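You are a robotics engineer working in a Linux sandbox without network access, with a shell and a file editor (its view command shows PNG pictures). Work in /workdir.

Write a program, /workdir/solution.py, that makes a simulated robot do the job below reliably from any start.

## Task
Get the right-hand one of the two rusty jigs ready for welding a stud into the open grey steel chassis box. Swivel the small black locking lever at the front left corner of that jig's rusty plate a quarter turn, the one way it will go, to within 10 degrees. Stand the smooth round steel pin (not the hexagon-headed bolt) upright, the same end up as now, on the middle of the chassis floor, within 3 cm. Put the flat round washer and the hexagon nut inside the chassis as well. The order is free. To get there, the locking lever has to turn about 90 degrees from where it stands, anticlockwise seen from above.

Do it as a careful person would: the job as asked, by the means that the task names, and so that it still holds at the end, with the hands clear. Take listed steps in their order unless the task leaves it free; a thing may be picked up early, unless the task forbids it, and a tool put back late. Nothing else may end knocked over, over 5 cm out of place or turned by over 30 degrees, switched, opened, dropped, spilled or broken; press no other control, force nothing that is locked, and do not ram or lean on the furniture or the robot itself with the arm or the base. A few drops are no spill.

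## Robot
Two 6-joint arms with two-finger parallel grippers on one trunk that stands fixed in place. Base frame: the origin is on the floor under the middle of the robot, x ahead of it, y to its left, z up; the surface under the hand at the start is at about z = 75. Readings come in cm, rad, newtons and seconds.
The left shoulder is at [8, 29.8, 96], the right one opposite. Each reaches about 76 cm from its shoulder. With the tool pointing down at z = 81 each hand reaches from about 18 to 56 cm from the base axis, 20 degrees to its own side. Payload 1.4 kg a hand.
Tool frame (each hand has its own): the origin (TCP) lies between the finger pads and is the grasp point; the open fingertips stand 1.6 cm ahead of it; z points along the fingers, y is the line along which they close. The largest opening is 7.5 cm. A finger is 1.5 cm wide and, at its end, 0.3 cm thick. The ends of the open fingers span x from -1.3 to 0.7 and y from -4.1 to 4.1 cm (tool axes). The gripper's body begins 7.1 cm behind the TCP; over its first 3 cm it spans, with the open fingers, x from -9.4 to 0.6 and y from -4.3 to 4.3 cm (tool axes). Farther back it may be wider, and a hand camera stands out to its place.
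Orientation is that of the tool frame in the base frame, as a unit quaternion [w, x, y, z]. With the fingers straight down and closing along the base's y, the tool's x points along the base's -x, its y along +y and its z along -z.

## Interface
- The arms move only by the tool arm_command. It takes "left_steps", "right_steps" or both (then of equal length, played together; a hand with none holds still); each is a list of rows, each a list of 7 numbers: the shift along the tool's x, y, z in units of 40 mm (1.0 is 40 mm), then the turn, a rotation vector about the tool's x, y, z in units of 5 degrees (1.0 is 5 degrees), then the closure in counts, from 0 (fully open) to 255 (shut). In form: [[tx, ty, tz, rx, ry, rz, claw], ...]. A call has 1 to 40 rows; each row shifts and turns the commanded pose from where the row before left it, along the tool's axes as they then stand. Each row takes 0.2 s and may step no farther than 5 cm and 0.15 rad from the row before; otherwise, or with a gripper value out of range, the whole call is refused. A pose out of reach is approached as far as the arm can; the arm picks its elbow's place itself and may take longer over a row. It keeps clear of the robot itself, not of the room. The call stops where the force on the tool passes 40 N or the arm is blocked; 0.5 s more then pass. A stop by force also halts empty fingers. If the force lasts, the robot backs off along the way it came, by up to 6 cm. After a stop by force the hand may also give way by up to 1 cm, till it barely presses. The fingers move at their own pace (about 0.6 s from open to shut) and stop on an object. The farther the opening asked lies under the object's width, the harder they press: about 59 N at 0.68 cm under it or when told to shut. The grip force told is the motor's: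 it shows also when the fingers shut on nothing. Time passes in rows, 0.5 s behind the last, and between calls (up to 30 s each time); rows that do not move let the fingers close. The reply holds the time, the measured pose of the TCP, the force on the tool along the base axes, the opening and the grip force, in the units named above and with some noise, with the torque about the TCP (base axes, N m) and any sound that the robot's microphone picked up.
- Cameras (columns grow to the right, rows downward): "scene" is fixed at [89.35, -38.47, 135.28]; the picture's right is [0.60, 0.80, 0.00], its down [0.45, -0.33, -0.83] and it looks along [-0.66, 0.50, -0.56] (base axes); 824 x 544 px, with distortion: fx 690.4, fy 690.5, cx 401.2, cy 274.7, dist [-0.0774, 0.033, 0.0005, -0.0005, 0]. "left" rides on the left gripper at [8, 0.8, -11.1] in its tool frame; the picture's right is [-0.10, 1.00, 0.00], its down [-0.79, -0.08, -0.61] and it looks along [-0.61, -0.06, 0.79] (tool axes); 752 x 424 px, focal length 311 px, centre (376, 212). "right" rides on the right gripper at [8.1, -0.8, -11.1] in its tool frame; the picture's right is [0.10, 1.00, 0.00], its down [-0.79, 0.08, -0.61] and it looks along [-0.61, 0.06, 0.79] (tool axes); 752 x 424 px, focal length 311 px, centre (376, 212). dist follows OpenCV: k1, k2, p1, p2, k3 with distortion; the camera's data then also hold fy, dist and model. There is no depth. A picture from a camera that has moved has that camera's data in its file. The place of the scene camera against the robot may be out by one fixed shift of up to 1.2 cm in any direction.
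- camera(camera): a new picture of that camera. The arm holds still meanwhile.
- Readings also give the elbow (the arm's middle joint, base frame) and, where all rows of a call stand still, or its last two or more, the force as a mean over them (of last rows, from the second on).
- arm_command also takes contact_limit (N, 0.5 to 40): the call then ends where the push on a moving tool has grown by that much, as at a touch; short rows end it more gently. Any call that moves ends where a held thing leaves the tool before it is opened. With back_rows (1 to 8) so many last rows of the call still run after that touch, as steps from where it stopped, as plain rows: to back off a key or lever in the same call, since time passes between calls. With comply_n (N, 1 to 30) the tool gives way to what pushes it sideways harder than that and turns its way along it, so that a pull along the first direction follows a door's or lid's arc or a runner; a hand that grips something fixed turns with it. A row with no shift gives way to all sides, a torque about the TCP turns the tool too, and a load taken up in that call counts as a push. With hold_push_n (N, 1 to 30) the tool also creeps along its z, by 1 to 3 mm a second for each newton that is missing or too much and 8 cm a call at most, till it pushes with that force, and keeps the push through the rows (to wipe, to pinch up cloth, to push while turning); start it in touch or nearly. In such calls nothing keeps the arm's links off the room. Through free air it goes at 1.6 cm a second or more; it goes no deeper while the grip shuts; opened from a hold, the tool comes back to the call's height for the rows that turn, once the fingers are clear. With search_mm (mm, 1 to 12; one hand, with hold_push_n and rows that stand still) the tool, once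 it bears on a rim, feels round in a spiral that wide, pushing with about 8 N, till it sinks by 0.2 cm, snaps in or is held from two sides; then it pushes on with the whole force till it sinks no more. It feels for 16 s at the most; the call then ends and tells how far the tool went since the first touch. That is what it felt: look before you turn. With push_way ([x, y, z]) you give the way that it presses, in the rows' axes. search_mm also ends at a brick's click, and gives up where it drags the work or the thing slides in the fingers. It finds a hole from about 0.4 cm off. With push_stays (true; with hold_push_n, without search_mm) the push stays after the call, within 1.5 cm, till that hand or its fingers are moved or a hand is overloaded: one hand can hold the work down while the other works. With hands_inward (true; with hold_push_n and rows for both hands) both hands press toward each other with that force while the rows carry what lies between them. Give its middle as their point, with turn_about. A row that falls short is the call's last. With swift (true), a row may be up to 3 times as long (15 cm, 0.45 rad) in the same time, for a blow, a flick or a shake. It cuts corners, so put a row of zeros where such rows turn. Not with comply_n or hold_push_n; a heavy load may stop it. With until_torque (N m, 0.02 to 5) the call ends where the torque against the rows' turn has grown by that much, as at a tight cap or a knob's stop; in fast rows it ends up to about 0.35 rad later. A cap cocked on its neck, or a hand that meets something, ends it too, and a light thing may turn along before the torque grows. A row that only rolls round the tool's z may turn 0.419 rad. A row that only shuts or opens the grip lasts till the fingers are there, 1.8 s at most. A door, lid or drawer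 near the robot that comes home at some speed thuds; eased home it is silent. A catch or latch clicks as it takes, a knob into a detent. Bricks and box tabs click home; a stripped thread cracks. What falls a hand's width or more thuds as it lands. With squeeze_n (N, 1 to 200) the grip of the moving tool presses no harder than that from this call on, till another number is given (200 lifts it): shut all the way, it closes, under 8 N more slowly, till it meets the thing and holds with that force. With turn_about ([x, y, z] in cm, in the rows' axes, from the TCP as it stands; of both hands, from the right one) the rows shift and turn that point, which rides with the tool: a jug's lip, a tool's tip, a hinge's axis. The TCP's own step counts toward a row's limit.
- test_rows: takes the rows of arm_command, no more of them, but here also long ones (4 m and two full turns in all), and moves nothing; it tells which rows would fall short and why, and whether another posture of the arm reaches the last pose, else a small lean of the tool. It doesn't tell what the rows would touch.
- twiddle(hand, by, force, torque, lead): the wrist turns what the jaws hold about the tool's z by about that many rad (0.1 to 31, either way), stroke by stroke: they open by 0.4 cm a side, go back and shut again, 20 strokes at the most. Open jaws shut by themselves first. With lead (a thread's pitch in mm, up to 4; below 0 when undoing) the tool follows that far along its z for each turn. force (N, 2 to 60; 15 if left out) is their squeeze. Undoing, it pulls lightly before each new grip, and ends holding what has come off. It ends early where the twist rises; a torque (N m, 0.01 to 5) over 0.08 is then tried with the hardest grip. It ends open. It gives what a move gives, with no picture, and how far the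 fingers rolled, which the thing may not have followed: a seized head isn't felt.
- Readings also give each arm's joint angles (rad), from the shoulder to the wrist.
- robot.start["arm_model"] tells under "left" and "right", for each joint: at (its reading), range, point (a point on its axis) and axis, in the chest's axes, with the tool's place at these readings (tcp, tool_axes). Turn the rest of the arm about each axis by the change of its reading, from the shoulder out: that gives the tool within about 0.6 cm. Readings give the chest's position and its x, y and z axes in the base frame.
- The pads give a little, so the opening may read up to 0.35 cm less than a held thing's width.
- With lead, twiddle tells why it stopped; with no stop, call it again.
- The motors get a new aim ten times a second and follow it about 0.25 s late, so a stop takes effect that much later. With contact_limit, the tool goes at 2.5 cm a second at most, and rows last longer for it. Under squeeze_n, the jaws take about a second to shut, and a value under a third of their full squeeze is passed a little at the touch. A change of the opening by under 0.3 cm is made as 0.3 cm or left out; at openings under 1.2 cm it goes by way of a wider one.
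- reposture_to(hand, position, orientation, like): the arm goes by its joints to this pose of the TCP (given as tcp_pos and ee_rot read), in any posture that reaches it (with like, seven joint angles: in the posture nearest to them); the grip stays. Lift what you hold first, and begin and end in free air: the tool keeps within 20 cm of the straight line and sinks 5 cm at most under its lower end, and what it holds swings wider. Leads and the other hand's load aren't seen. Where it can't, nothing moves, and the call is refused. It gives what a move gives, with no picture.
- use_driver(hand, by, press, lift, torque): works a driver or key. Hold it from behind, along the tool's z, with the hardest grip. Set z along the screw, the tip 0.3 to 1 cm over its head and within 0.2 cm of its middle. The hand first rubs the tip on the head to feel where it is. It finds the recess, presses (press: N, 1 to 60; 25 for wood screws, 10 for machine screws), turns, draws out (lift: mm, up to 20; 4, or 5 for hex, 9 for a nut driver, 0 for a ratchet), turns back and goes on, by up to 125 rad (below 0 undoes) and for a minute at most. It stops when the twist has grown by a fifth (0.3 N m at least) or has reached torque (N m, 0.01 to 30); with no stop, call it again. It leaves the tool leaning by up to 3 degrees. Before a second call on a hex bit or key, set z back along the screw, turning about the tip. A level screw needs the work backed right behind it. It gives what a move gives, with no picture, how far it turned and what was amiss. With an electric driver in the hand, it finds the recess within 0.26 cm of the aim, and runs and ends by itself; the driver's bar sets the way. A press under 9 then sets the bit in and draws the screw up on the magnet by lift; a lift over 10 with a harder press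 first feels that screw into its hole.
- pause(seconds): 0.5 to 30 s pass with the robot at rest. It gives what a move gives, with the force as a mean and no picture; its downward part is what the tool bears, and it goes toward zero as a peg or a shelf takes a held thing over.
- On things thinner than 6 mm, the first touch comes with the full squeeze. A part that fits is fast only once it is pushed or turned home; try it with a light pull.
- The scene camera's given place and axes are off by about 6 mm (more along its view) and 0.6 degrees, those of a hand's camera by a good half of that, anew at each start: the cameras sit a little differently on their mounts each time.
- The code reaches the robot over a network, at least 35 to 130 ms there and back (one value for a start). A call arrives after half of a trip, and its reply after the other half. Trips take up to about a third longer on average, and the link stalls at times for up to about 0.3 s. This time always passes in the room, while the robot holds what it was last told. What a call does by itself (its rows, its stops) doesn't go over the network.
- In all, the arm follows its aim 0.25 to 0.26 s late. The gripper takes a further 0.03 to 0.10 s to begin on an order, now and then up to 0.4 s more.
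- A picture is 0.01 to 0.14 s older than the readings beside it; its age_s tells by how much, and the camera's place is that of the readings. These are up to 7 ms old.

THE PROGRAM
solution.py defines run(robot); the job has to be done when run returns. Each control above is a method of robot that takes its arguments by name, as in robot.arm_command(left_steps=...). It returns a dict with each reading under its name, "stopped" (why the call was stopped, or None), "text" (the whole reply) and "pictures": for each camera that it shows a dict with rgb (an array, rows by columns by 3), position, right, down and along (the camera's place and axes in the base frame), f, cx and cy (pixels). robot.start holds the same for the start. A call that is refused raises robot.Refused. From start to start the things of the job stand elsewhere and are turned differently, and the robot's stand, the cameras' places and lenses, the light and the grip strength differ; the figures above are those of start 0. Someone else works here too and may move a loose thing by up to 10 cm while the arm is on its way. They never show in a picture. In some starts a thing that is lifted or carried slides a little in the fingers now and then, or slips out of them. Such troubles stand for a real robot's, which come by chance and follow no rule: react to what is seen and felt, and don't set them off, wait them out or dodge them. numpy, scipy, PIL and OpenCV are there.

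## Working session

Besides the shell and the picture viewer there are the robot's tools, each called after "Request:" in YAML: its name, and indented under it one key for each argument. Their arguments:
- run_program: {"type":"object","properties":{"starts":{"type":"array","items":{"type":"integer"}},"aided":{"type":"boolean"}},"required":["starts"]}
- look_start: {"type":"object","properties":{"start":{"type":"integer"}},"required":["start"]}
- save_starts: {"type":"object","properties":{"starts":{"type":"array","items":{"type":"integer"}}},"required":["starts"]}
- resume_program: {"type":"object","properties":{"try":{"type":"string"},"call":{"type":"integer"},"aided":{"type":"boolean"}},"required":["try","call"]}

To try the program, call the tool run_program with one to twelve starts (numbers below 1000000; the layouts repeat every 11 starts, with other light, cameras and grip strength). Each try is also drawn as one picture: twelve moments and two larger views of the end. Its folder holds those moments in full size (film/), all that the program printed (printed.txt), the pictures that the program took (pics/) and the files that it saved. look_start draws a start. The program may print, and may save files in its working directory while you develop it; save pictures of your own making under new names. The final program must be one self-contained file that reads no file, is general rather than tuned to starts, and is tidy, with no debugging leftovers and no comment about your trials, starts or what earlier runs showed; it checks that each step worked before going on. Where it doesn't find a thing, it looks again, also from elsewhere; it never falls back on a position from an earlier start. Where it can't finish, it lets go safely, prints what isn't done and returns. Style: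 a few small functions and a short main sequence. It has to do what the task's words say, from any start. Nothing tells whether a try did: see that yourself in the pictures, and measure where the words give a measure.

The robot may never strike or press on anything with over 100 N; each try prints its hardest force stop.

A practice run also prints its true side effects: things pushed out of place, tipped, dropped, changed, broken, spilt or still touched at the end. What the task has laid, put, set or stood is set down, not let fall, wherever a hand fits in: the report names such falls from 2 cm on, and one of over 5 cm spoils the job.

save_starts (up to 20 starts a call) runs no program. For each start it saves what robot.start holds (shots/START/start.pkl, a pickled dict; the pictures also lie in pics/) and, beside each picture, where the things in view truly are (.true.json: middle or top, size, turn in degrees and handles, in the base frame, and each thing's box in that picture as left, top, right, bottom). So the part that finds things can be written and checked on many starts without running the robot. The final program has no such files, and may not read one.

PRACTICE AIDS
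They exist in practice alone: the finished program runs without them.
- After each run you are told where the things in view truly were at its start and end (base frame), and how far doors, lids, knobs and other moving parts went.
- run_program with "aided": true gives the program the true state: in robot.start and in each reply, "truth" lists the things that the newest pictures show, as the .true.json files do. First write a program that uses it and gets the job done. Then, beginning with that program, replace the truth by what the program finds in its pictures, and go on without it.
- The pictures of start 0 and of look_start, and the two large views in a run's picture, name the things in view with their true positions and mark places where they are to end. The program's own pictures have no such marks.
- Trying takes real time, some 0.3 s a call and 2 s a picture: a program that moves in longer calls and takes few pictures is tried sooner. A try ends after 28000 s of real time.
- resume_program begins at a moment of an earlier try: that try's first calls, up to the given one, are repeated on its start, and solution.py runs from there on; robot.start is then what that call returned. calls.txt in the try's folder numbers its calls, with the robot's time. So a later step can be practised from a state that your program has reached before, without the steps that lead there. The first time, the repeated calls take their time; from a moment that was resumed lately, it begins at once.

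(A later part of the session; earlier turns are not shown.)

```bash
cd /workdir && ls && cat mk.sh && for f in src/*.py; do echo "#### $f"; cat $f; done | head -c 29000
```

```text
H.py
armlib.py
ba.py
cr.py
dev_collect.py
dev_wrap.py
fl.py
kin.py
lib.py
man.py
mk.sh
mont.py
ortho.py
pics
runs
shots
solution.py
src
start0
t0.py
t1.py
t10.py
t11.py
t12.py
t13.py
t14.py
t15.py
t16.py
t17.py
t2.py
t3.py
t4.py
t5.py
t6.py
t7.py
t8.py
t9.py
v
vis.py
vis2.py
x1.py
cat src/*.py > solution.py; [ "$1" = clean ] || cat dev_wrap.py $1 >> solution.py; python3 -c "import solution"
#### src/a_head.py
"""Get the right-hand welding jig ready: pin, nut and washer into the chassis, locking lever turned.

Things are found by matching their outlines to the edges in several pictures. Each picture is
first levelled by the bench's straight edges and placed by the jig, which also tells how far the
hand truly is from where its motors read. Lengths are in cm; a pose is (x, y, z of the foot, yaw).
"""
import cv2
import numpy as np
from scipy.spatial.transform import Rotation

TABLE, PLATE, FLOOR = 75.0, 80.0, 80.25  # heights of the bench, the rusty plate, the chassis floor
CLEAR, TRAVEL = 94.0, 100.0              # heights at which a carried thing and an empty hand travel
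WIDE_OPEN = 7.5
UP = np.array([0.0, 0.0, 1.0])


class Trouble(Exception):
    """A step did not go as it should."""


def spin(rotvec):
    return Rotation.from_rotvec(rotvec).as_matrix()


def facing(yaw, tilt):
    """Tool axes with the fingers down, swung forward by tilt toward yaw; the jaws close level."""
    return Rotation.from_euler("ZY", [yaw, np.pi - tilt]).as_matrix()


def beside(pose, x, y, z=0.0):
    """A point given in a thing's own axes."""
    return pose[:3] + spin(UP * pose[3]) @ (x, y, z)


#### src/b_shapes.py
# ---- Shapes. An outline has rows of: point, direction, side it shows to, radius of a round flank.

def line(a, b, count, side=(0, 0, 0), radius=0.0):
    a, b = np.array(a, float), np.array(b, float)
    way = (b - a) / np.linalg.norm(b - a)
    return [[*(a + (b - a) * (i + 0.5) / count), *way, *side, radius] for i in range(count)]


def chain(corners, count):
    return [row for a, b in zip(corners, corners[1:]) for row in line(a, b, count)]


def rod(a, b, radius, count):
    return line(a, b, count, radius=radius) + line(a, b, count, radius=-radius)


def ring(radius, z, sides, count=1, near_half=False, at=(0, 0)):
    """A level regular polygon with this inner radius; many sides make a circle."""
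    turns = np.linspace(0, 2 * np.pi, sides + 1)
    corners = np.c_[np.cos(turns), np.sin(turns), 0 * turns] * radius / np.cos(np.pi / sides)
    return [row for a, b in zip(corners, corners[1:])
            for row in line(a + (*at, z), b + (*at, z), count, (a + b) * near_half)]


def moved(outline, axes, origin):
    rows = np.array(outline)
    return np.c_[rows[:, :3] @ axes.T + origin, rows[:, 3:6] @ axes.T, rows[:, 6:9] @ axes.T,
                 rows[:, 9]].tolist()


# A shape is a list of outlines, all of which have to show.
SHAPES = {
    "pin": [ring(0.71, 5.8, 6, 3) + ring(0.8, 4.75, 6, 3, True),
            rod((0, 0, 0.1), (0, 0, 3.2), 0.58, 7) + ring(0.5, 0, 12, 1, True)],
    "nut": [ring(0.82, 0.76, 6, 3) + ring(0.82, 0.05, 6, 2, True), ring(0.38, 0.84, 12)],
    "washer": [ring(1.19, 0.25, 20), ring(0.62, 0.25, 14)],
}
POST = ring(1.15, 0, 16, 1, True) + rod((0, 0, 0), (0, 0, 1.8), 1.28, 3) + ring(0.58, 3.15, 10)
HANDLE = rod((0.8, 0, 2.67), (3.4, 0, 2.67), 0.38, 8) + line((3.67, -0.3, 2.67), (3.67, 0.3, 2.67), 3)
# The jig is measured from the foot of the lever's post.
JIG = (POST + line((-1, -34, 0), (-1, 8, 0), 20) + line((2, 11.7, 0), (8, 11.7, 0), 5)
       + line((-2.62, 4, -4.13), (-2.62, 15, -4.13), 7) + line((-1, 17.17, -4.13), (20, 17.17, -4.13), 9)
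       + ring(1.56, -4.13, 10, at=(1.37, 13.48))
       + chain([(0.73, 1.48, 3), (2.15, 1.48, 6.87), (4.9, 1.48, 6.87)], 4)
       + chain([(0.73, 2.02, 3), (2.15, 2.02, 6.87), (4.9, 2.02, 6.87)], 4)
       + chain([(-2.27, -24.28, 0), (-2.27, -24.28, 5.03), (3.3, -24.28, 5.03)], 4)
       + chain([(-2.27, -23.43, 0), (-2.27, -23.43, 5.03), (3.3, -23.43, 5.03)], 4))
CHASSIS = (line((-7.75, -16, 6.7), (-7.75, 16, 6.7), 14) + line((-7, -16, 6.7), (-7, 8, 6.7), 10)
           + line((7.65, -16, 8.7), (7.65, 16, 8.7), 16)
           + chain([(-7.75, 16.7, 6.6), (-0.7, 16.7, 8.95), (7.65, 16.7, 9.0)], 7)
           + chain([(-7.75, -16.7, 6.7), (0.5, -16.7, 7.8), (7.65, -16.7, 7.8)], 7)
           + [row for s in (1, -1) for row in
              line((7.55 * s, -16, 0.25), (7.55 * s, 16, 0.25), 10, (-s, 0, 0))
              + line((-7, 16.55 * s, 0.25), (7, 16.55 * s, 0.25), 8, (0, -s, 0))])
# The open fingers, in tool axes.
FINGERS = [row for s in (1, -1) for row in
           chain([(0.6, 4.01 * s, 1.5), (0.6, 4.55 * s, -1.4), (0.6, 5.86 * s, -4.45)], 7)
           + line((-0.85, 3.75 * s, 1.2), (-3.87, 3.75 * s, -3.3), 12) + line((0.6, 4 * s, 1), (0.6, 4 * s, -5), 4)
           + line((0.6, 3.85 * s, 1.6), (0.6, 4.05 * s, 1.6), 2) + line((0.6, 4.3 * s, -6.3), (0.6, 5.8 * s, -6.3), 3)]


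#### src/c_see.py
# ---- Seeing

def grid(middle, reach, step):
    """All points within reach of the middle, axis by axis."""
    axes = [m + step * np.arange(-round(r / step), round(r / step) + 1) for m, r in zip(middle, reach)]
    return np.stack(np.meshgrid(*axes), -1).reshape(-1, len(axes))


def climb(rate, tries, step):
    """The best-rated point near the tries, and its rating: a random search that narrows down."""
    random, step = np.random.default_rng(0), np.array(step, float)
    for keep in (150, 80, 40, 20, 10, 5, 3, 2, 1):
        ratings = np.concatenate([rate(tries[i:i + 2000]) for i in range(0, len(tries), 2000)])
        best = tries[np.argsort(-ratings)[:keep]]
        near = best[random.integers(len(best), size=300 + 12 * keep)]
        tries = np.r_[best, near + random.normal(size=near.shape) * step]
        step *= 0.65
    return best[0], float(ratings.max())


class View:
    """A picture's edges, with the camera's place and axes."""

    def __init__(self, picture):
        self.lens = np.array([[picture["f"], 0, picture["cx"] - 0.5],
                              [0, picture.get("fy", picture["f"]), picture["cy"] - 0.5], [0, 0, 1]])
        self.place = np.array(picture["position"], float)
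        self.axes = Rotation.from_matrix(np.c_[picture["right"], picture["down"], picture["along"]]).as_matrix()
        self.rgb = cv2.undistort(picture["rgb"], self.lens, np.array(picture.get("dist", [0] * 5), float))
        smooth = cv2.GaussianBlur(np.float32(self.rgb), (0, 0), 0.8)
        slope = (cv2.Scharr(smooth, -1, 1, 0) + 1j * cv2.Scharr(smooth, -1, 0, 1)) / 32
        edge = (slope ** 2).mean(2)  # squared, so light-to-dark and dark-to-light count alike
        edge /= 1.6 * np.sqrt((abs(edge) + 1e-6) * (cv2.GaussianBlur(abs(edge), (0, 0), 2.5) + 1.4))
        self.edges = np.float32(np.dstack([edge.real, edge.imag]))

    def level(self, reach, on_hand):
        """Turn the camera's axes till the straight edges in the picture run along the base's axes."""
        found = cv2.createLineSegmentDetector().detect(cv2.cvtColor(self.rgb, cv2.COLOR_RGB2GRAY))[0]
        if found is None:
            raise Trouble("the picture shows nothing")
        ends = found.reshape(-1, 2, 2)
        length = np.linalg.norm(ends[:, 0] - ends[:, 1], axis=1)
        rays = np.dstack([ends, np.ones((len(ends), 2))]) @ np.linalg.inv(self.lens).T
        across, down = abs(rays[..., 0].mean(1)), rays[..., 1].mean(1)
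        gripper = on_hand & (down > -0.17) & (across < 0.54 + 1.1 * down)
        use = (length > 20) & ~gripper
        rays, length = rays[use] @ self.axes.T, length[use]
        rays /= np.linalg.norm(rays, axis=2, keepdims=True)
        normal, middle = np.cross(rays[:, 0], rays[:, 1]), rays.mean(1)

        def rate(turns, slack):
            axes = spin(turns).transpose(0, 2, 1)
            off = (abs(normal @ axes) / np.sqrt(1.001 - (middle @ axes) ** 2)).min(2) * self.lens[0, 0]
            return (length / (1 + (off / (0.6 + slack * length)) ** 2)).sum(1)

        turn, _ = climb(lambda t: rate(t, 0.012), grid([0] * 3, [reach] * 3, 0.02), [0.015] * 3)
        turn, _ = climb(lambda t: rate(t, 0.004), turn[None], [0.005] * 3)
        self.axes = spin(turn) @ self.axes

    def trace(self, outline, poses):
        """An outline at each pose: pixels and edge normals (as complex numbers), and which rows show."""
        rows, poses = np.float32(outline), np.float32(poses - (*self.place, 0))
        point, way, side = ((rows[:, k] + 1j * rows[:, k + 1]) * np.exp(1j * poses[:, 3:]) for k in (0, 3, 6))
        x, y, z = point.real + poses[:, :1], point.imag + poses[:, 1:2], rows[:, 2] + poses[:, 2:3]
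        camera = np.float32(self.lens @ self.axes.T)
        u, v, depth = (a * x + b * y + c * z for a, b, c in camera)
        du, dv, deeper = (a * way.real + b * way.imag + c * rows[:, 5] for a, b, c in camera)
        depth = np.maximum(depth, 1e-3)
        pixel = (u + 1j * v) / depth
        normal = 1j * (du + 1j * dv - pixel * deeper)
        normal /= abs(normal) + 1e-6
        pixel += normal * rows[:, 9] * float(self.lens[0, 0]) / depth
        return pixel, normal, side.real * x + side.imag * y + rows[:, 8] * z <= 0

    def match(self, shape, poses):
        """How well a shape lies on the picture's edges at each pose, from 0 to about 1."""
        product = 1.0
        for outline in shape:
            pixel, normal, shows = self.trace(outline, poses)
            edge = cv2.remap(self.edges, np.dstack([pixel.real, pixel.imag]), None, cv2.INTER_LINEAR)
            fit = ((edge[..., 0] - 1j * edge[..., 1]) * normal ** 2).real
            product = product * np.maximum((fit * shows).sum(1) / shows.sum(1), 0.01)
        return product ** (1 / len(shape))

    def align(self, marks, reach):
        """Shift the camera till an outline in the base frame lies on its edges; gives the shift."""
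        off, match = climb(lambda offs: self.match([marks], offs) - 0.03 * ((offs / reach) ** 2).sum(1),
                           grid([0] * 4, (reach, reach, reach, 0), reach / 10), (0.15, 0.15, 0.15, 0))
        shift = -off[:3] * (match > 0.17)
        self.place += shift
        return shift


def find(views, shape, tries, step):
    """The pose at which a shape matches best, judged by the two views that show it best."""
    return climb(lambda poses: np.sort([v.match(shape, poses) for v in views], 0)[-2:].mean(0), tries, step)


#### src/d_arm.py
# ---- Moving

class Arm:
    """One arm. Poses in and out are true ones: the motors' readings, corrected by what was seen."""

    def __init__(self, robot, side):
        self.robot, self.side, self.reply = robot, side, robot.start
        self.model = {key: np.array(value, float) for key, value in robot.start["arm_model"][side].items()}
        self.chest = np.array(robot.start["chest position"])
        self.base = self.chest + self.model["point"][0]
        self.aim, self.gap = self.read("joint angles"), WIDE_OPEN
        self.shift, self.twist = np.zeros(3), np.eye(3)
        view, (tcp, axes) = View(robot.start["pictures"][side]), self.pose()
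        view.place, view.axes = axes.T @ (view.place - tcp), axes.T @ view.axes
        fingers, _ = find([view], [FINGERS], grid([0] * 4, (0.9, 0.9, 1.35, 0), 0.15), (0.1, 0.1, 0.1, 0))
        self.eye, self.eye_axes = view.place - fingers[:3], view.axes

    def read(self, name):
        return np.array(self.reply[f"{self.side}_{name}"], float)

    def pose(self):
        axes = Rotation.from_quat(np.roll(self.read("ee_rot"), -1)).as_matrix()
        return self.read("tcp_pos") + self.shift, axes @ self.twist

    def bearing(self, point):
        return np.arctan2(point[1] - self.base[1], point[0] - self.base[0])

    def forward(self, joints):
        """The tool's place and axes as they would read at these joint angles, and their Jacobian."""
        turn, origin, pivots, hinges = np.eye(3), self.chest, [], []
        for point, axis, angle in zip(self.model["point"], self.model["axis"], joints - self.model["at"]):
            pivots.append(turn @ point + origin)
            hinges.append(turn @ axis)
            turn = turn @ spin(axis * angle)
            origin = pivots[-1] - turn @ point
        tcp = turn @ self.model["tcp"] + origin
        return tcp, turn @ self.model["tool_axes"].T, np.c_[np.cross(hinges, tcp - pivots) / 20, hinges].T

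    def solve(self, tcp, axes, margin=0.05):
        """Joint angles for a pose, or None where they would come nearer than margin to their ends."""
        joints = np.array([0, 0.5, 0, 1.5, 0.8, 1.57, 0])
        for _ in range(40):
            place, turn, jacobian = self.forward(joints)
            off = np.r_[(tcp - self.shift - place) / 20,
                        Rotation.from_matrix(axes @ (turn @ self.twist).T).as_rotvec()]
            if np.linalg.norm(off) < 1e-4:
                low, high = self.model["range"].T
                return joints if np.minimum(joints - low, high - joints)[high > low].min() > margin else None
            step = jacobian.T @ np.linalg.solve(jacobian @ jacobian.T + 1e-3 * np.eye(6), off)
            joints = joints + step / max(1, abs(step).max() / 0.4)
        return None

    def reach(self, tcp, axes):
        """Joint angles for a pose, with the tool leaning outward no more than it must."""
        hinge = spin(UP * self.bearing(tcp)) @ (0, -1, 0)
        for lean in np.arange(0, 1.0, 0.05):
            joints = self.solve(np.array(tcp, float), spin(hinge * lean) @ axes)
            if joints is not None:
                return joints
        raise Trouble(f"the {self.side} arm cannot reach {np.round(tcp)}")

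    def play(self, path, pace=3.0, **options):
        """Run through a list of joint angles at pace cm a row; tells why it stopped, if it did."""
        rows, claw = [], 255 * (1 - self.gap / WIDE_OPEN)
        for goal in path:
            tcp, axes, _ = self.forward(self.aim)
            way = max(np.linalg.norm(self.forward(goal)[0] - tcp), 36 * np.linalg.norm(goal - self.aim))
            for joints in np.linspace(self.aim, goal, int(way / pace) + 2)[1:]:
                to, turned, _ = self.forward(joints)
                turn = Rotation.from_matrix(axes.T @ turned).as_rotvec(degrees=True)
                rows.append(np.r_[axes.T @ (to - tcp) / 4, turn / 5, claw].tolist())
                tcp, axes = to, turned
            self.aim = goal
        rows.append([0.0] * 6 + [claw])
        for i in range(0, len(rows), 40):
            self.reply = self.robot.arm_command(**{f"{self.side}_steps": rows[i:i + 40]}, **options)
            if self.reply["stopped"] or "out of reach" in self.reply["text"]:
                self.aim = self.read("joint angles")
                return self.reply["stopped"] or "out of reach"
        return None

    def move(self, points, axes, pace=3.0):
        stopped = self.play([self.reach(point, axes) for point in points], pace)
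        if stopped:
            raise Trouble(f"the {self.side} arm was stopped: {stopped}")

    def rise(self, top=TRAVEL):
        (x, y, z), axes = self.pose()
        self.move([(x, y, height) for height in (*np.arange(z + 3, top - 2, 4), top)], axes)

    def park(self):
        self.gap = WIDE_OPEN
        self.move([(20, self.base[1], TRAVEL)], facing(0, 0))


    def steer(self, tcp, axes):
        """One step toward a pose, with the command led ahead by as much as each joint lags."""
        joints = self.read("joint angles")
        off, lag = self.reach(tcp, axes) - joints, self.aim - joints
        lag = np.where((abs(off) > 0.002) & (lag * np.sign(off) < 0.003), 0.003 * np.sign(off), lag)
        stopped = self.play([joints + off + lag], 1.0)
        if stopped:
            raise Trouble(f"the {self.side} arm was stopped: {stopped}")

    def settle(self, tcp, axes, within):
        for _ in range(12):
            self.steer(tcp, axes)
            if np.linalg.norm(self.pose()[0] - tcp) < within:
                return
        if np.linalg.norm(self.pose()[0] - tcp) > 3 * within:
            raise Trouble(f"the {self.side} hand did not get to {np.round(tcp)}")

    def sink(self, tcp, axes, beyond=-0.1):
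        """Go straight down in ever smaller steps, this far beyond a pose; tells whether the hand is borne."""
        pushes, stalled = [self.read("ft_force")[2]], False
        for _ in range(40):
            here, turned = self.pose()
            height = here[2] - tcp[2]
            if height < -beyond:
                return False
            if stalled:
                self.play([self.aim + self.reach(here - 0.2 * UP, turned) - self.reach(here, turned)])
            else:
                self.steer(tcp + UP * (height - max(0.4 * height, 0.2)), axes)
            stalled = here[2] - self.pose()[0][2] < 0.07
            if not stalled:
                pushes.append(self.read("ft_force")[2])
            elif self.read("ft_force")[2] > np.median(pushes) + 3:
                return True
        raise Trouble(f"the {self.side} hand does not come down")

    def grip(self, gap, **options):
        self.gap = gap
        self.play([self.aim] * 2, **options)

    def look(self, marks=None):
        """A new, levelled view from the hand, which also corrects the hand's pose."""
        view = View(self.robot.camera(camera=self.side)["pictures"][self.side])
        tcp, axes = self.pose()
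        view.axes = axes @ self.eye_axes
        view.level(0.1, True)
        self.twist = self.twist @ axes.T @ view.axes @ self.eye_axes.T
        view.place = tcp + self.pose()[1] @ self.eye
        if marks:
            self.shift += view.align(marks, 1.5)
        return view


#### src/e_bench.py
# ---- The bench

# Blocks to keep clear of, as (x from, x to, y from, y to, top).
JIG_BLOCKS = [(-1, 40, -38, 11.7, 0), (-2.6, 40, 2.7, 17.2, -4.1), (-2.6, 40, -43, -31, -4.1),   # plates
              (-1.3, 1.3, -1.3, 1.3, 3.2), (0.2, 4.9, 1.5, 2, 6.9), (6, 7, -8, -7, 4.5),         # post, stops
              (-2.3, 3.3, -24.3, -23.4, 5), (1.4, 4, -31, -24.8, 3),
              (-11, -6, -9, -7, -3), (-6, 6, -9, -7, 2.3), (-11, 0, 26, 28.5, -4.3),             # leads
              (8, 18, 4.4, 12, 13), (5, 20, -38, -31, 11.7), (-7.5, 5.5, 31.7, 55, 3.6)]         # clamps, pedal
WALLS = [(-7.8, -7, -16.8, 16.8, 6.7), (7.5, 7.8, -16.8, 16.8, 9),
         (-7.8, 7.8, 16.5, 16.8, 9), (-7.8, 7.8, -16.8, -16.5, 9)]
TRUNK = [(-15, 15.5, -43, 43, 86.7)]
BULK = {"pin": (-0.9, 0.9, -0.9, 0.9, 5.8), "nut": (-0.9, 0.9, -0.9, 0.9, 0.9), "washer": (-1.2, 1.2, -1.2, 1.2, 0.3)}
LEAST_MATCH = {"washer": 0.55, "nut": 0.45, "pin": 0.38}


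def within(pose, points):
    """Points of the base frame in a thing's own axes."""
    return (points - pose[:3]) @ spin(UP * pose[3])


def overlook(arm, spot, height, tilt):
    """Bring the hand to where its camera has a spot in view."""
    yaw = arm.bearing(spot)
    arm.move([beside(np.r_[spot[:2], height, yaw], -9, 0)], facing(yaw, tilt))


class Bench:
    """Where the jig, its lever, the chassis and the loose things are, as seen from all round."""

    def __init__(self, robot, arms, sidestep):
        views = []
        for arm in arms:
            for y in (0.3 * arm.base[1], 0.8 * arm.base[1]):
                arm.move([(21, y + sidestep, TRAVEL)], facing(0, 0))
                views.append(arm.look())
            arm.park()
        everywhere = grid((35, 8, PLATE, 0), (15, 22, 1, 0), 0.5)
        sightings = [find([view], [JIG], everywhere, (0.3, 0.3, 0.3, 0)) for view in views]
        sightings = [pose for pose, match in sightings if match > 0.4]
        if not sightings:
            raise Trouble("the jig is not to be seen")
        self.jig = np.r_[np.median(sightings, 0)[:2], PLATE, 0]
        views.append(View(robot.camera(camera="scene")["pictures"]["scene"]))
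        views[-1].level(0.04, False)
        self.marks = moved(JIG, np.eye(3), self.jig[:3])
        for view in views:
            view.align(self.marks, 3)
        self.find_chassis(views, beside(self.jig, 15, -13), 0)
        self.marks += moved(CHASSIS, spin(UP * self.chassis[3]), self.chassis[:3])
        for arm in arms:
            overlook(arm, self.chassis, TRAVEL, 0)
            views.append(arm.look(self.marks))
            arm.park()
        self.find_lever(views)
        self.find_things(views)

    def find_chassis(self, views, near, rise):
        tries = [grid((*near, yaw), (11, 11, rise, 0), 0.5) for yaw in np.arange(-0.6, 0.61, 0.05)]
        pose, match = find(views, [CHASSIS], np.concatenate(tries), (0.3, 0.3, 0.3 * rise, 0.02))
        if match < 0.35:
            raise Trouble("the chassis is not to be seen")
        self.chassis = pose

    def find_lever(self, views):
        self.lever, _ = find(views, [HANDLE], grid(self.jig + (0, 0, 0, 2.36), (0, 0, 0, 1), 0.02), (0, 0, 0, 0.02))

    def find_things(self, views):
        tries = grid(self.jig + (8, -3, 0, 0), (19, 42, 0, 0), 0.3)
        tries[:, 2] = self.ground(tries[:, :3])
        tries[:, 3] = np.random.default_rng(0).uniform(0, np.pi / 3, len(tries))
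        self.things = {}
        for name, least in LEAST_MATCH.items():
            pose, match = find(views, SHAPES[name], tries, (0.15, 0.15, 0.03, 0.3))
            if match > least:
                self.things[name] = pose
                tries = tries[np.linalg.norm(tries[:, :2] - pose[:2], axis=1) > 1.6]

    def ground(self, points):
        """The height of the surface under each point."""
        x, y, _ = within(self.jig, points).T
        plates = [(x > x0) & (x < x1) & (y > y0) & (y < y1) for x0, x1, y0, y1, _ in JIG_BLOCKS[:3]]
        return np.select([self.inside(points), *plates], [FLOOR, *(PLATE + b[4] for b in JIG_BLOCKS[:3])], TABLE)

    def inside(self, points):
        return (abs(within(self.chassis, points)[..., :2]) < (7.6, 16.6)).all(-1)

    def room(self, points, name, foot):
        """How far the points stay from everything that rises above the height foot, but for one thing."""
        groups = [(self.jig, JIG_BLOCKS), (self.chassis, WALLS), (self.lever, [(0, 3.7, -0.4, 0.4, 3.1)]),
                  (np.zeros(4), TRUNK)] + [(pose, [BULK[n]]) for n, pose in self.things.items() if n != name]
        gaps = []
        for pose, blocks in groups:
            x, y, z = within(pose, points).T
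            gaps += [np.max([x0 - x, x - x1, y0 - y, y - y1, z - top], 0).min()
                     for x0, x1, y0, y1, top in blocks if pose[2] + top > foot + 0.15]
        return min(gaps)

    def done(self):
        """The parts of the job that the pictures show as done."""
        done = {name for name, pose in self.things.items() if self.inside(pose[:3])}
        if "pin" in done and np.linalg.norm(self.things["pin"][:2] - self.chassis[:2]) > 2.3:
            done.remove("pin")
        if abs(self.lever[3] - np.pi) < np.radians(6):
            done.add("lever")
        return done


#### src/f_job.py
# ---- The job

STEPS = ("pin", "nut", "washer", "lever")
# How each thing is held: its width, the height of the grip above its foot, that point in the tool's axes.
GRIPS = {"pin": (1.6, 5.3, (-0.3, 0, 0.5)), "nut": (1.6, 0, (-0.15, 0, 1.6)), "washer": (2.4, 0, (-0.15, 0, 1.6))}
SQUEEZE = {"pin": 40, "nut": 30, "washer": 25}
# A finger along the tool's z: how far back its x reaches, and its thickness.
FINGER = [(1.6, -0.4, 0.3), (0.8, -1.2, 0.5), (0, -1.8, 0.7), (-1.5, -2.9, 1), (-3.3, -4.3, 1.6),
          (-4.8, -6.3, 2.3), (-6.3, -9.4, 2.3)]
BODY = np.r_[grid((-4.4, 0, -7.1), (5, 4.5, 0), 1.1), grid((8.7, 0, -12), (2, 2, 2), 2),
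             grid((-5, 0, -14), (7, 3.5, 0), 3.5)]
TILTS = np.radians(np.arange(0, 41, 5))


def hand(gap):
    """Points all over the hand, in the tool's axes."""
    return np.r_[BODY, [(0, 0, 1.6)], [(x, side * (gap / 2 + out), z) for z, back, thick in FINGER
                        for x in np.linspace(back, 0.6, 6) for out in (0, thick) for side in (1, -1)]]


def tcp_for(name, pose, axes):
    _, height, point = GRIPS[name]
    return pose[:3] + UP * height - axes @ point


def stance(arm, bench, name, pose, tilts, flats=False):
    """The best way for an arm to hold a thing at a pose, as (merit, yaw, tilt)."""
    points, bearing, ways = hand(GRIPS[name][0] + 1.3), arm.bearing(pose), []
    for yaw in bearing + np.radians(np.arange(-95, 96, 5)):
        for tilt in tilts:
            axes = facing(yaw, tilt)
            room = bench.room(tcp_for(name, pose, axes) + points @ axes.T, name, pose[2])
            askew = flats * abs(np.sin(3 * (yaw - pose[3])))
            ways.append((-4 * np.exp(-room / 0.5) - 0.6 * askew - 0.3 * abs(yaw - bearing) - tilt
                         - 0.02 * np.linalg.norm(pose[:2] - arm.base[:2]), yaw, tilt))
    for merit, yaw, tilt in sorted(ways, reverse=True):
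        axes = facing(yaw, tilt)
        if merit > -8 and all(arm.solve(tcp_for(name, pose, axes) + UP * z, axes, 0.1) is not None for z in (0, 2)):
            return merit, yaw, tilt
    return -np.inf, 0, 0


def sight(arm, bench, name, pose, rise):
    """Find a thing anew from close by, within rise of the height it was thought to have."""
    view = arm.look(bench.marks if rise else None)
    pose, match = find([view], SHAPES[name], grid(pose, (0.9, 0.9, rise, 0.3), 0.15), (0.1, 0.1, rise / 3, 0.1))
    if match < (0.45 if rise else 0.25):
        raise Trouble(f"the {name} is no longer where it was")
    return pose


def straddle(arm, bench, name, pose, axes):
    """Set the fingertips on the ground on both sides of a flat thing."""
    for _ in range(4):
        if not arm.sink(tcp_for(name, pose, axes), axes, 1.2):
            raise Trouble(f"there is no ground beside the {name}")
        ground = arm.pose()[0][2] - tcp_for(name, pose, axes)[2]
        pose = sight(arm, bench, name, pose + (0, 0, ground, 0), 0)
        if (abs((arm.pose()[0] - tcp_for(name, pose, axes)) @ axes) < (0.15, 0.35, 1)).all():
            return
        arm.move([tcp_for(name, pose, axes) + 1.5 * UP], axes)
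    raise Trouble(f"the fingers do not get round the {name}")


def pick(arm, bench, name, axes):
    """Close in on a thing, finding it anew on the way down, and grip it."""
    width, pose = GRIPS[name][0], bench.things[name]
    arm.move([(*tcp_for(name, pose, axes)[:2], TRAVEL)], axes)
    for height, arm.gap in ((11, WIDE_OPEN), (3, width + 1.3)):
        arm.settle(tcp_for(name, pose, axes) + UP * height, axes, 0.1 * height)
        pose = sight(arm, bench, name, pose, 0.3)
    if name != "pin":
        straddle(arm, bench, name, pose, axes)
    elif arm.sink(tcp_for(name, pose, axes), axes):
        raise Trouble("something is in the way of the pin")
    arm.grip(0, squeeze_n=SQUEEZE[name])
    check_hold(arm, name)


def check_hold(arm, name):
    if abs(arm.read("opening") - GRIPS[name][0]) > 0.45:
        raise Trouble(f"the {name} is not in the hand")


def put(arm, name, pose, axes):
    """Set the held thing down, let go and lift the hand."""
    tcp = tcp_for(name, pose, axes)
    arm.move([(*tcp[:2], z) for z in np.linspace(arm.pose()[0][2], tcp[2] + 2.5, 4)], axes)
    arm.sink(tcp, axes, 1.5)
    check_hold(arm, name)
    arm.play([(arm.aim + arm.read("joint angles")) / 2])
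    for wider in (0.6, 2) if name == "pin" else (0.8,):
        arm.grip(GRIPS[name][0] + wider)
    arm.rise()


def goal(arm, bench, name, tilts):
    """Where a thing is to go (the pin in the middle, the others clear of it): merit, yaw, tilt, pose."""
    places = [(0, 0)] if name == "pin" else [(-2.5, y) for y in (-11, -7, 7, 11)]
    spots = [np.r_[beside(bench.chassis, x, y, FLOOR - PLATE), 0] for x, y in places]
    return max(((*stance(arm, bench, name, spot, tilts), spot) for spot in spots), key=lambda way: way[0])


def bring(arms, bench, name):
    """Take a thing from where it is into the chassis."""
    if name not in bench.things:
        raise Trouble(f"the {name} is not to be seen")
    ways = []
    for arm in arms:
        least = goal(arm, bench, name, TILTS)[2] + 0.05 if name == "pin" else 0
        ways.append((*stance(arm, bench, name, bench.things[name], TILTS[TILTS >= least], name != "washer"), arm))
    merit, yaw, tilt, arm = max(ways, key=lambda way: way[0])
    tilts = [tilt] if name == "pin" else TILTS
    fit, *end, spot = goal(arm, bench, name, tilts)
    if min(merit, fit) == -np.inf:
        raise Trouble(f"neither hand can bring the {name}")
    pick(arm, bench, name, facing(yaw, tilt))
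    height = tcp_for(name, UP * CLEAR, facing(yaw, tilt))[2]
    arm.rise(height)
    overlook(arm, spot, height, tilt)
    view = arm.look(bench.marks)
    if view.match([CHASSIS], bench.chassis[None]) < 0.35:
        bench.find_chassis([view], bench.chassis[:3], 0)
        fit, *end, spot = goal(arm, bench, name, tilts)
    put(arm, name, spot, facing(*end))
    bench.things[name] = spot
    arm.park()


def turn_lever(arm, bench):
    """Reach behind the handle with the left finger and draw it round to its stop."""
    axes, gap = facing(0, np.radians(20)), 5.0

    def tcp_at(angle):
        behind = beside(np.r_[bench.jig[:3], angle], 2.8, -0.45, 2.67)
        return behind - axes @ (0.6, gap / 2, 0.3)

    arm.move([(*tcp_at(np.pi / 2)[:2], TRAVEL), tcp_at(np.pi / 2) + UP * 7], axes)
    bench.find_lever([arm.look(bench.marks)])
    start, arm.gap = bench.lever[3] - 0.2, gap
    arm.settle(tcp_at(start) + UP * 6, axes, 0.2)
    if arm.sink(tcp_at(start), axes):
        raise 
```

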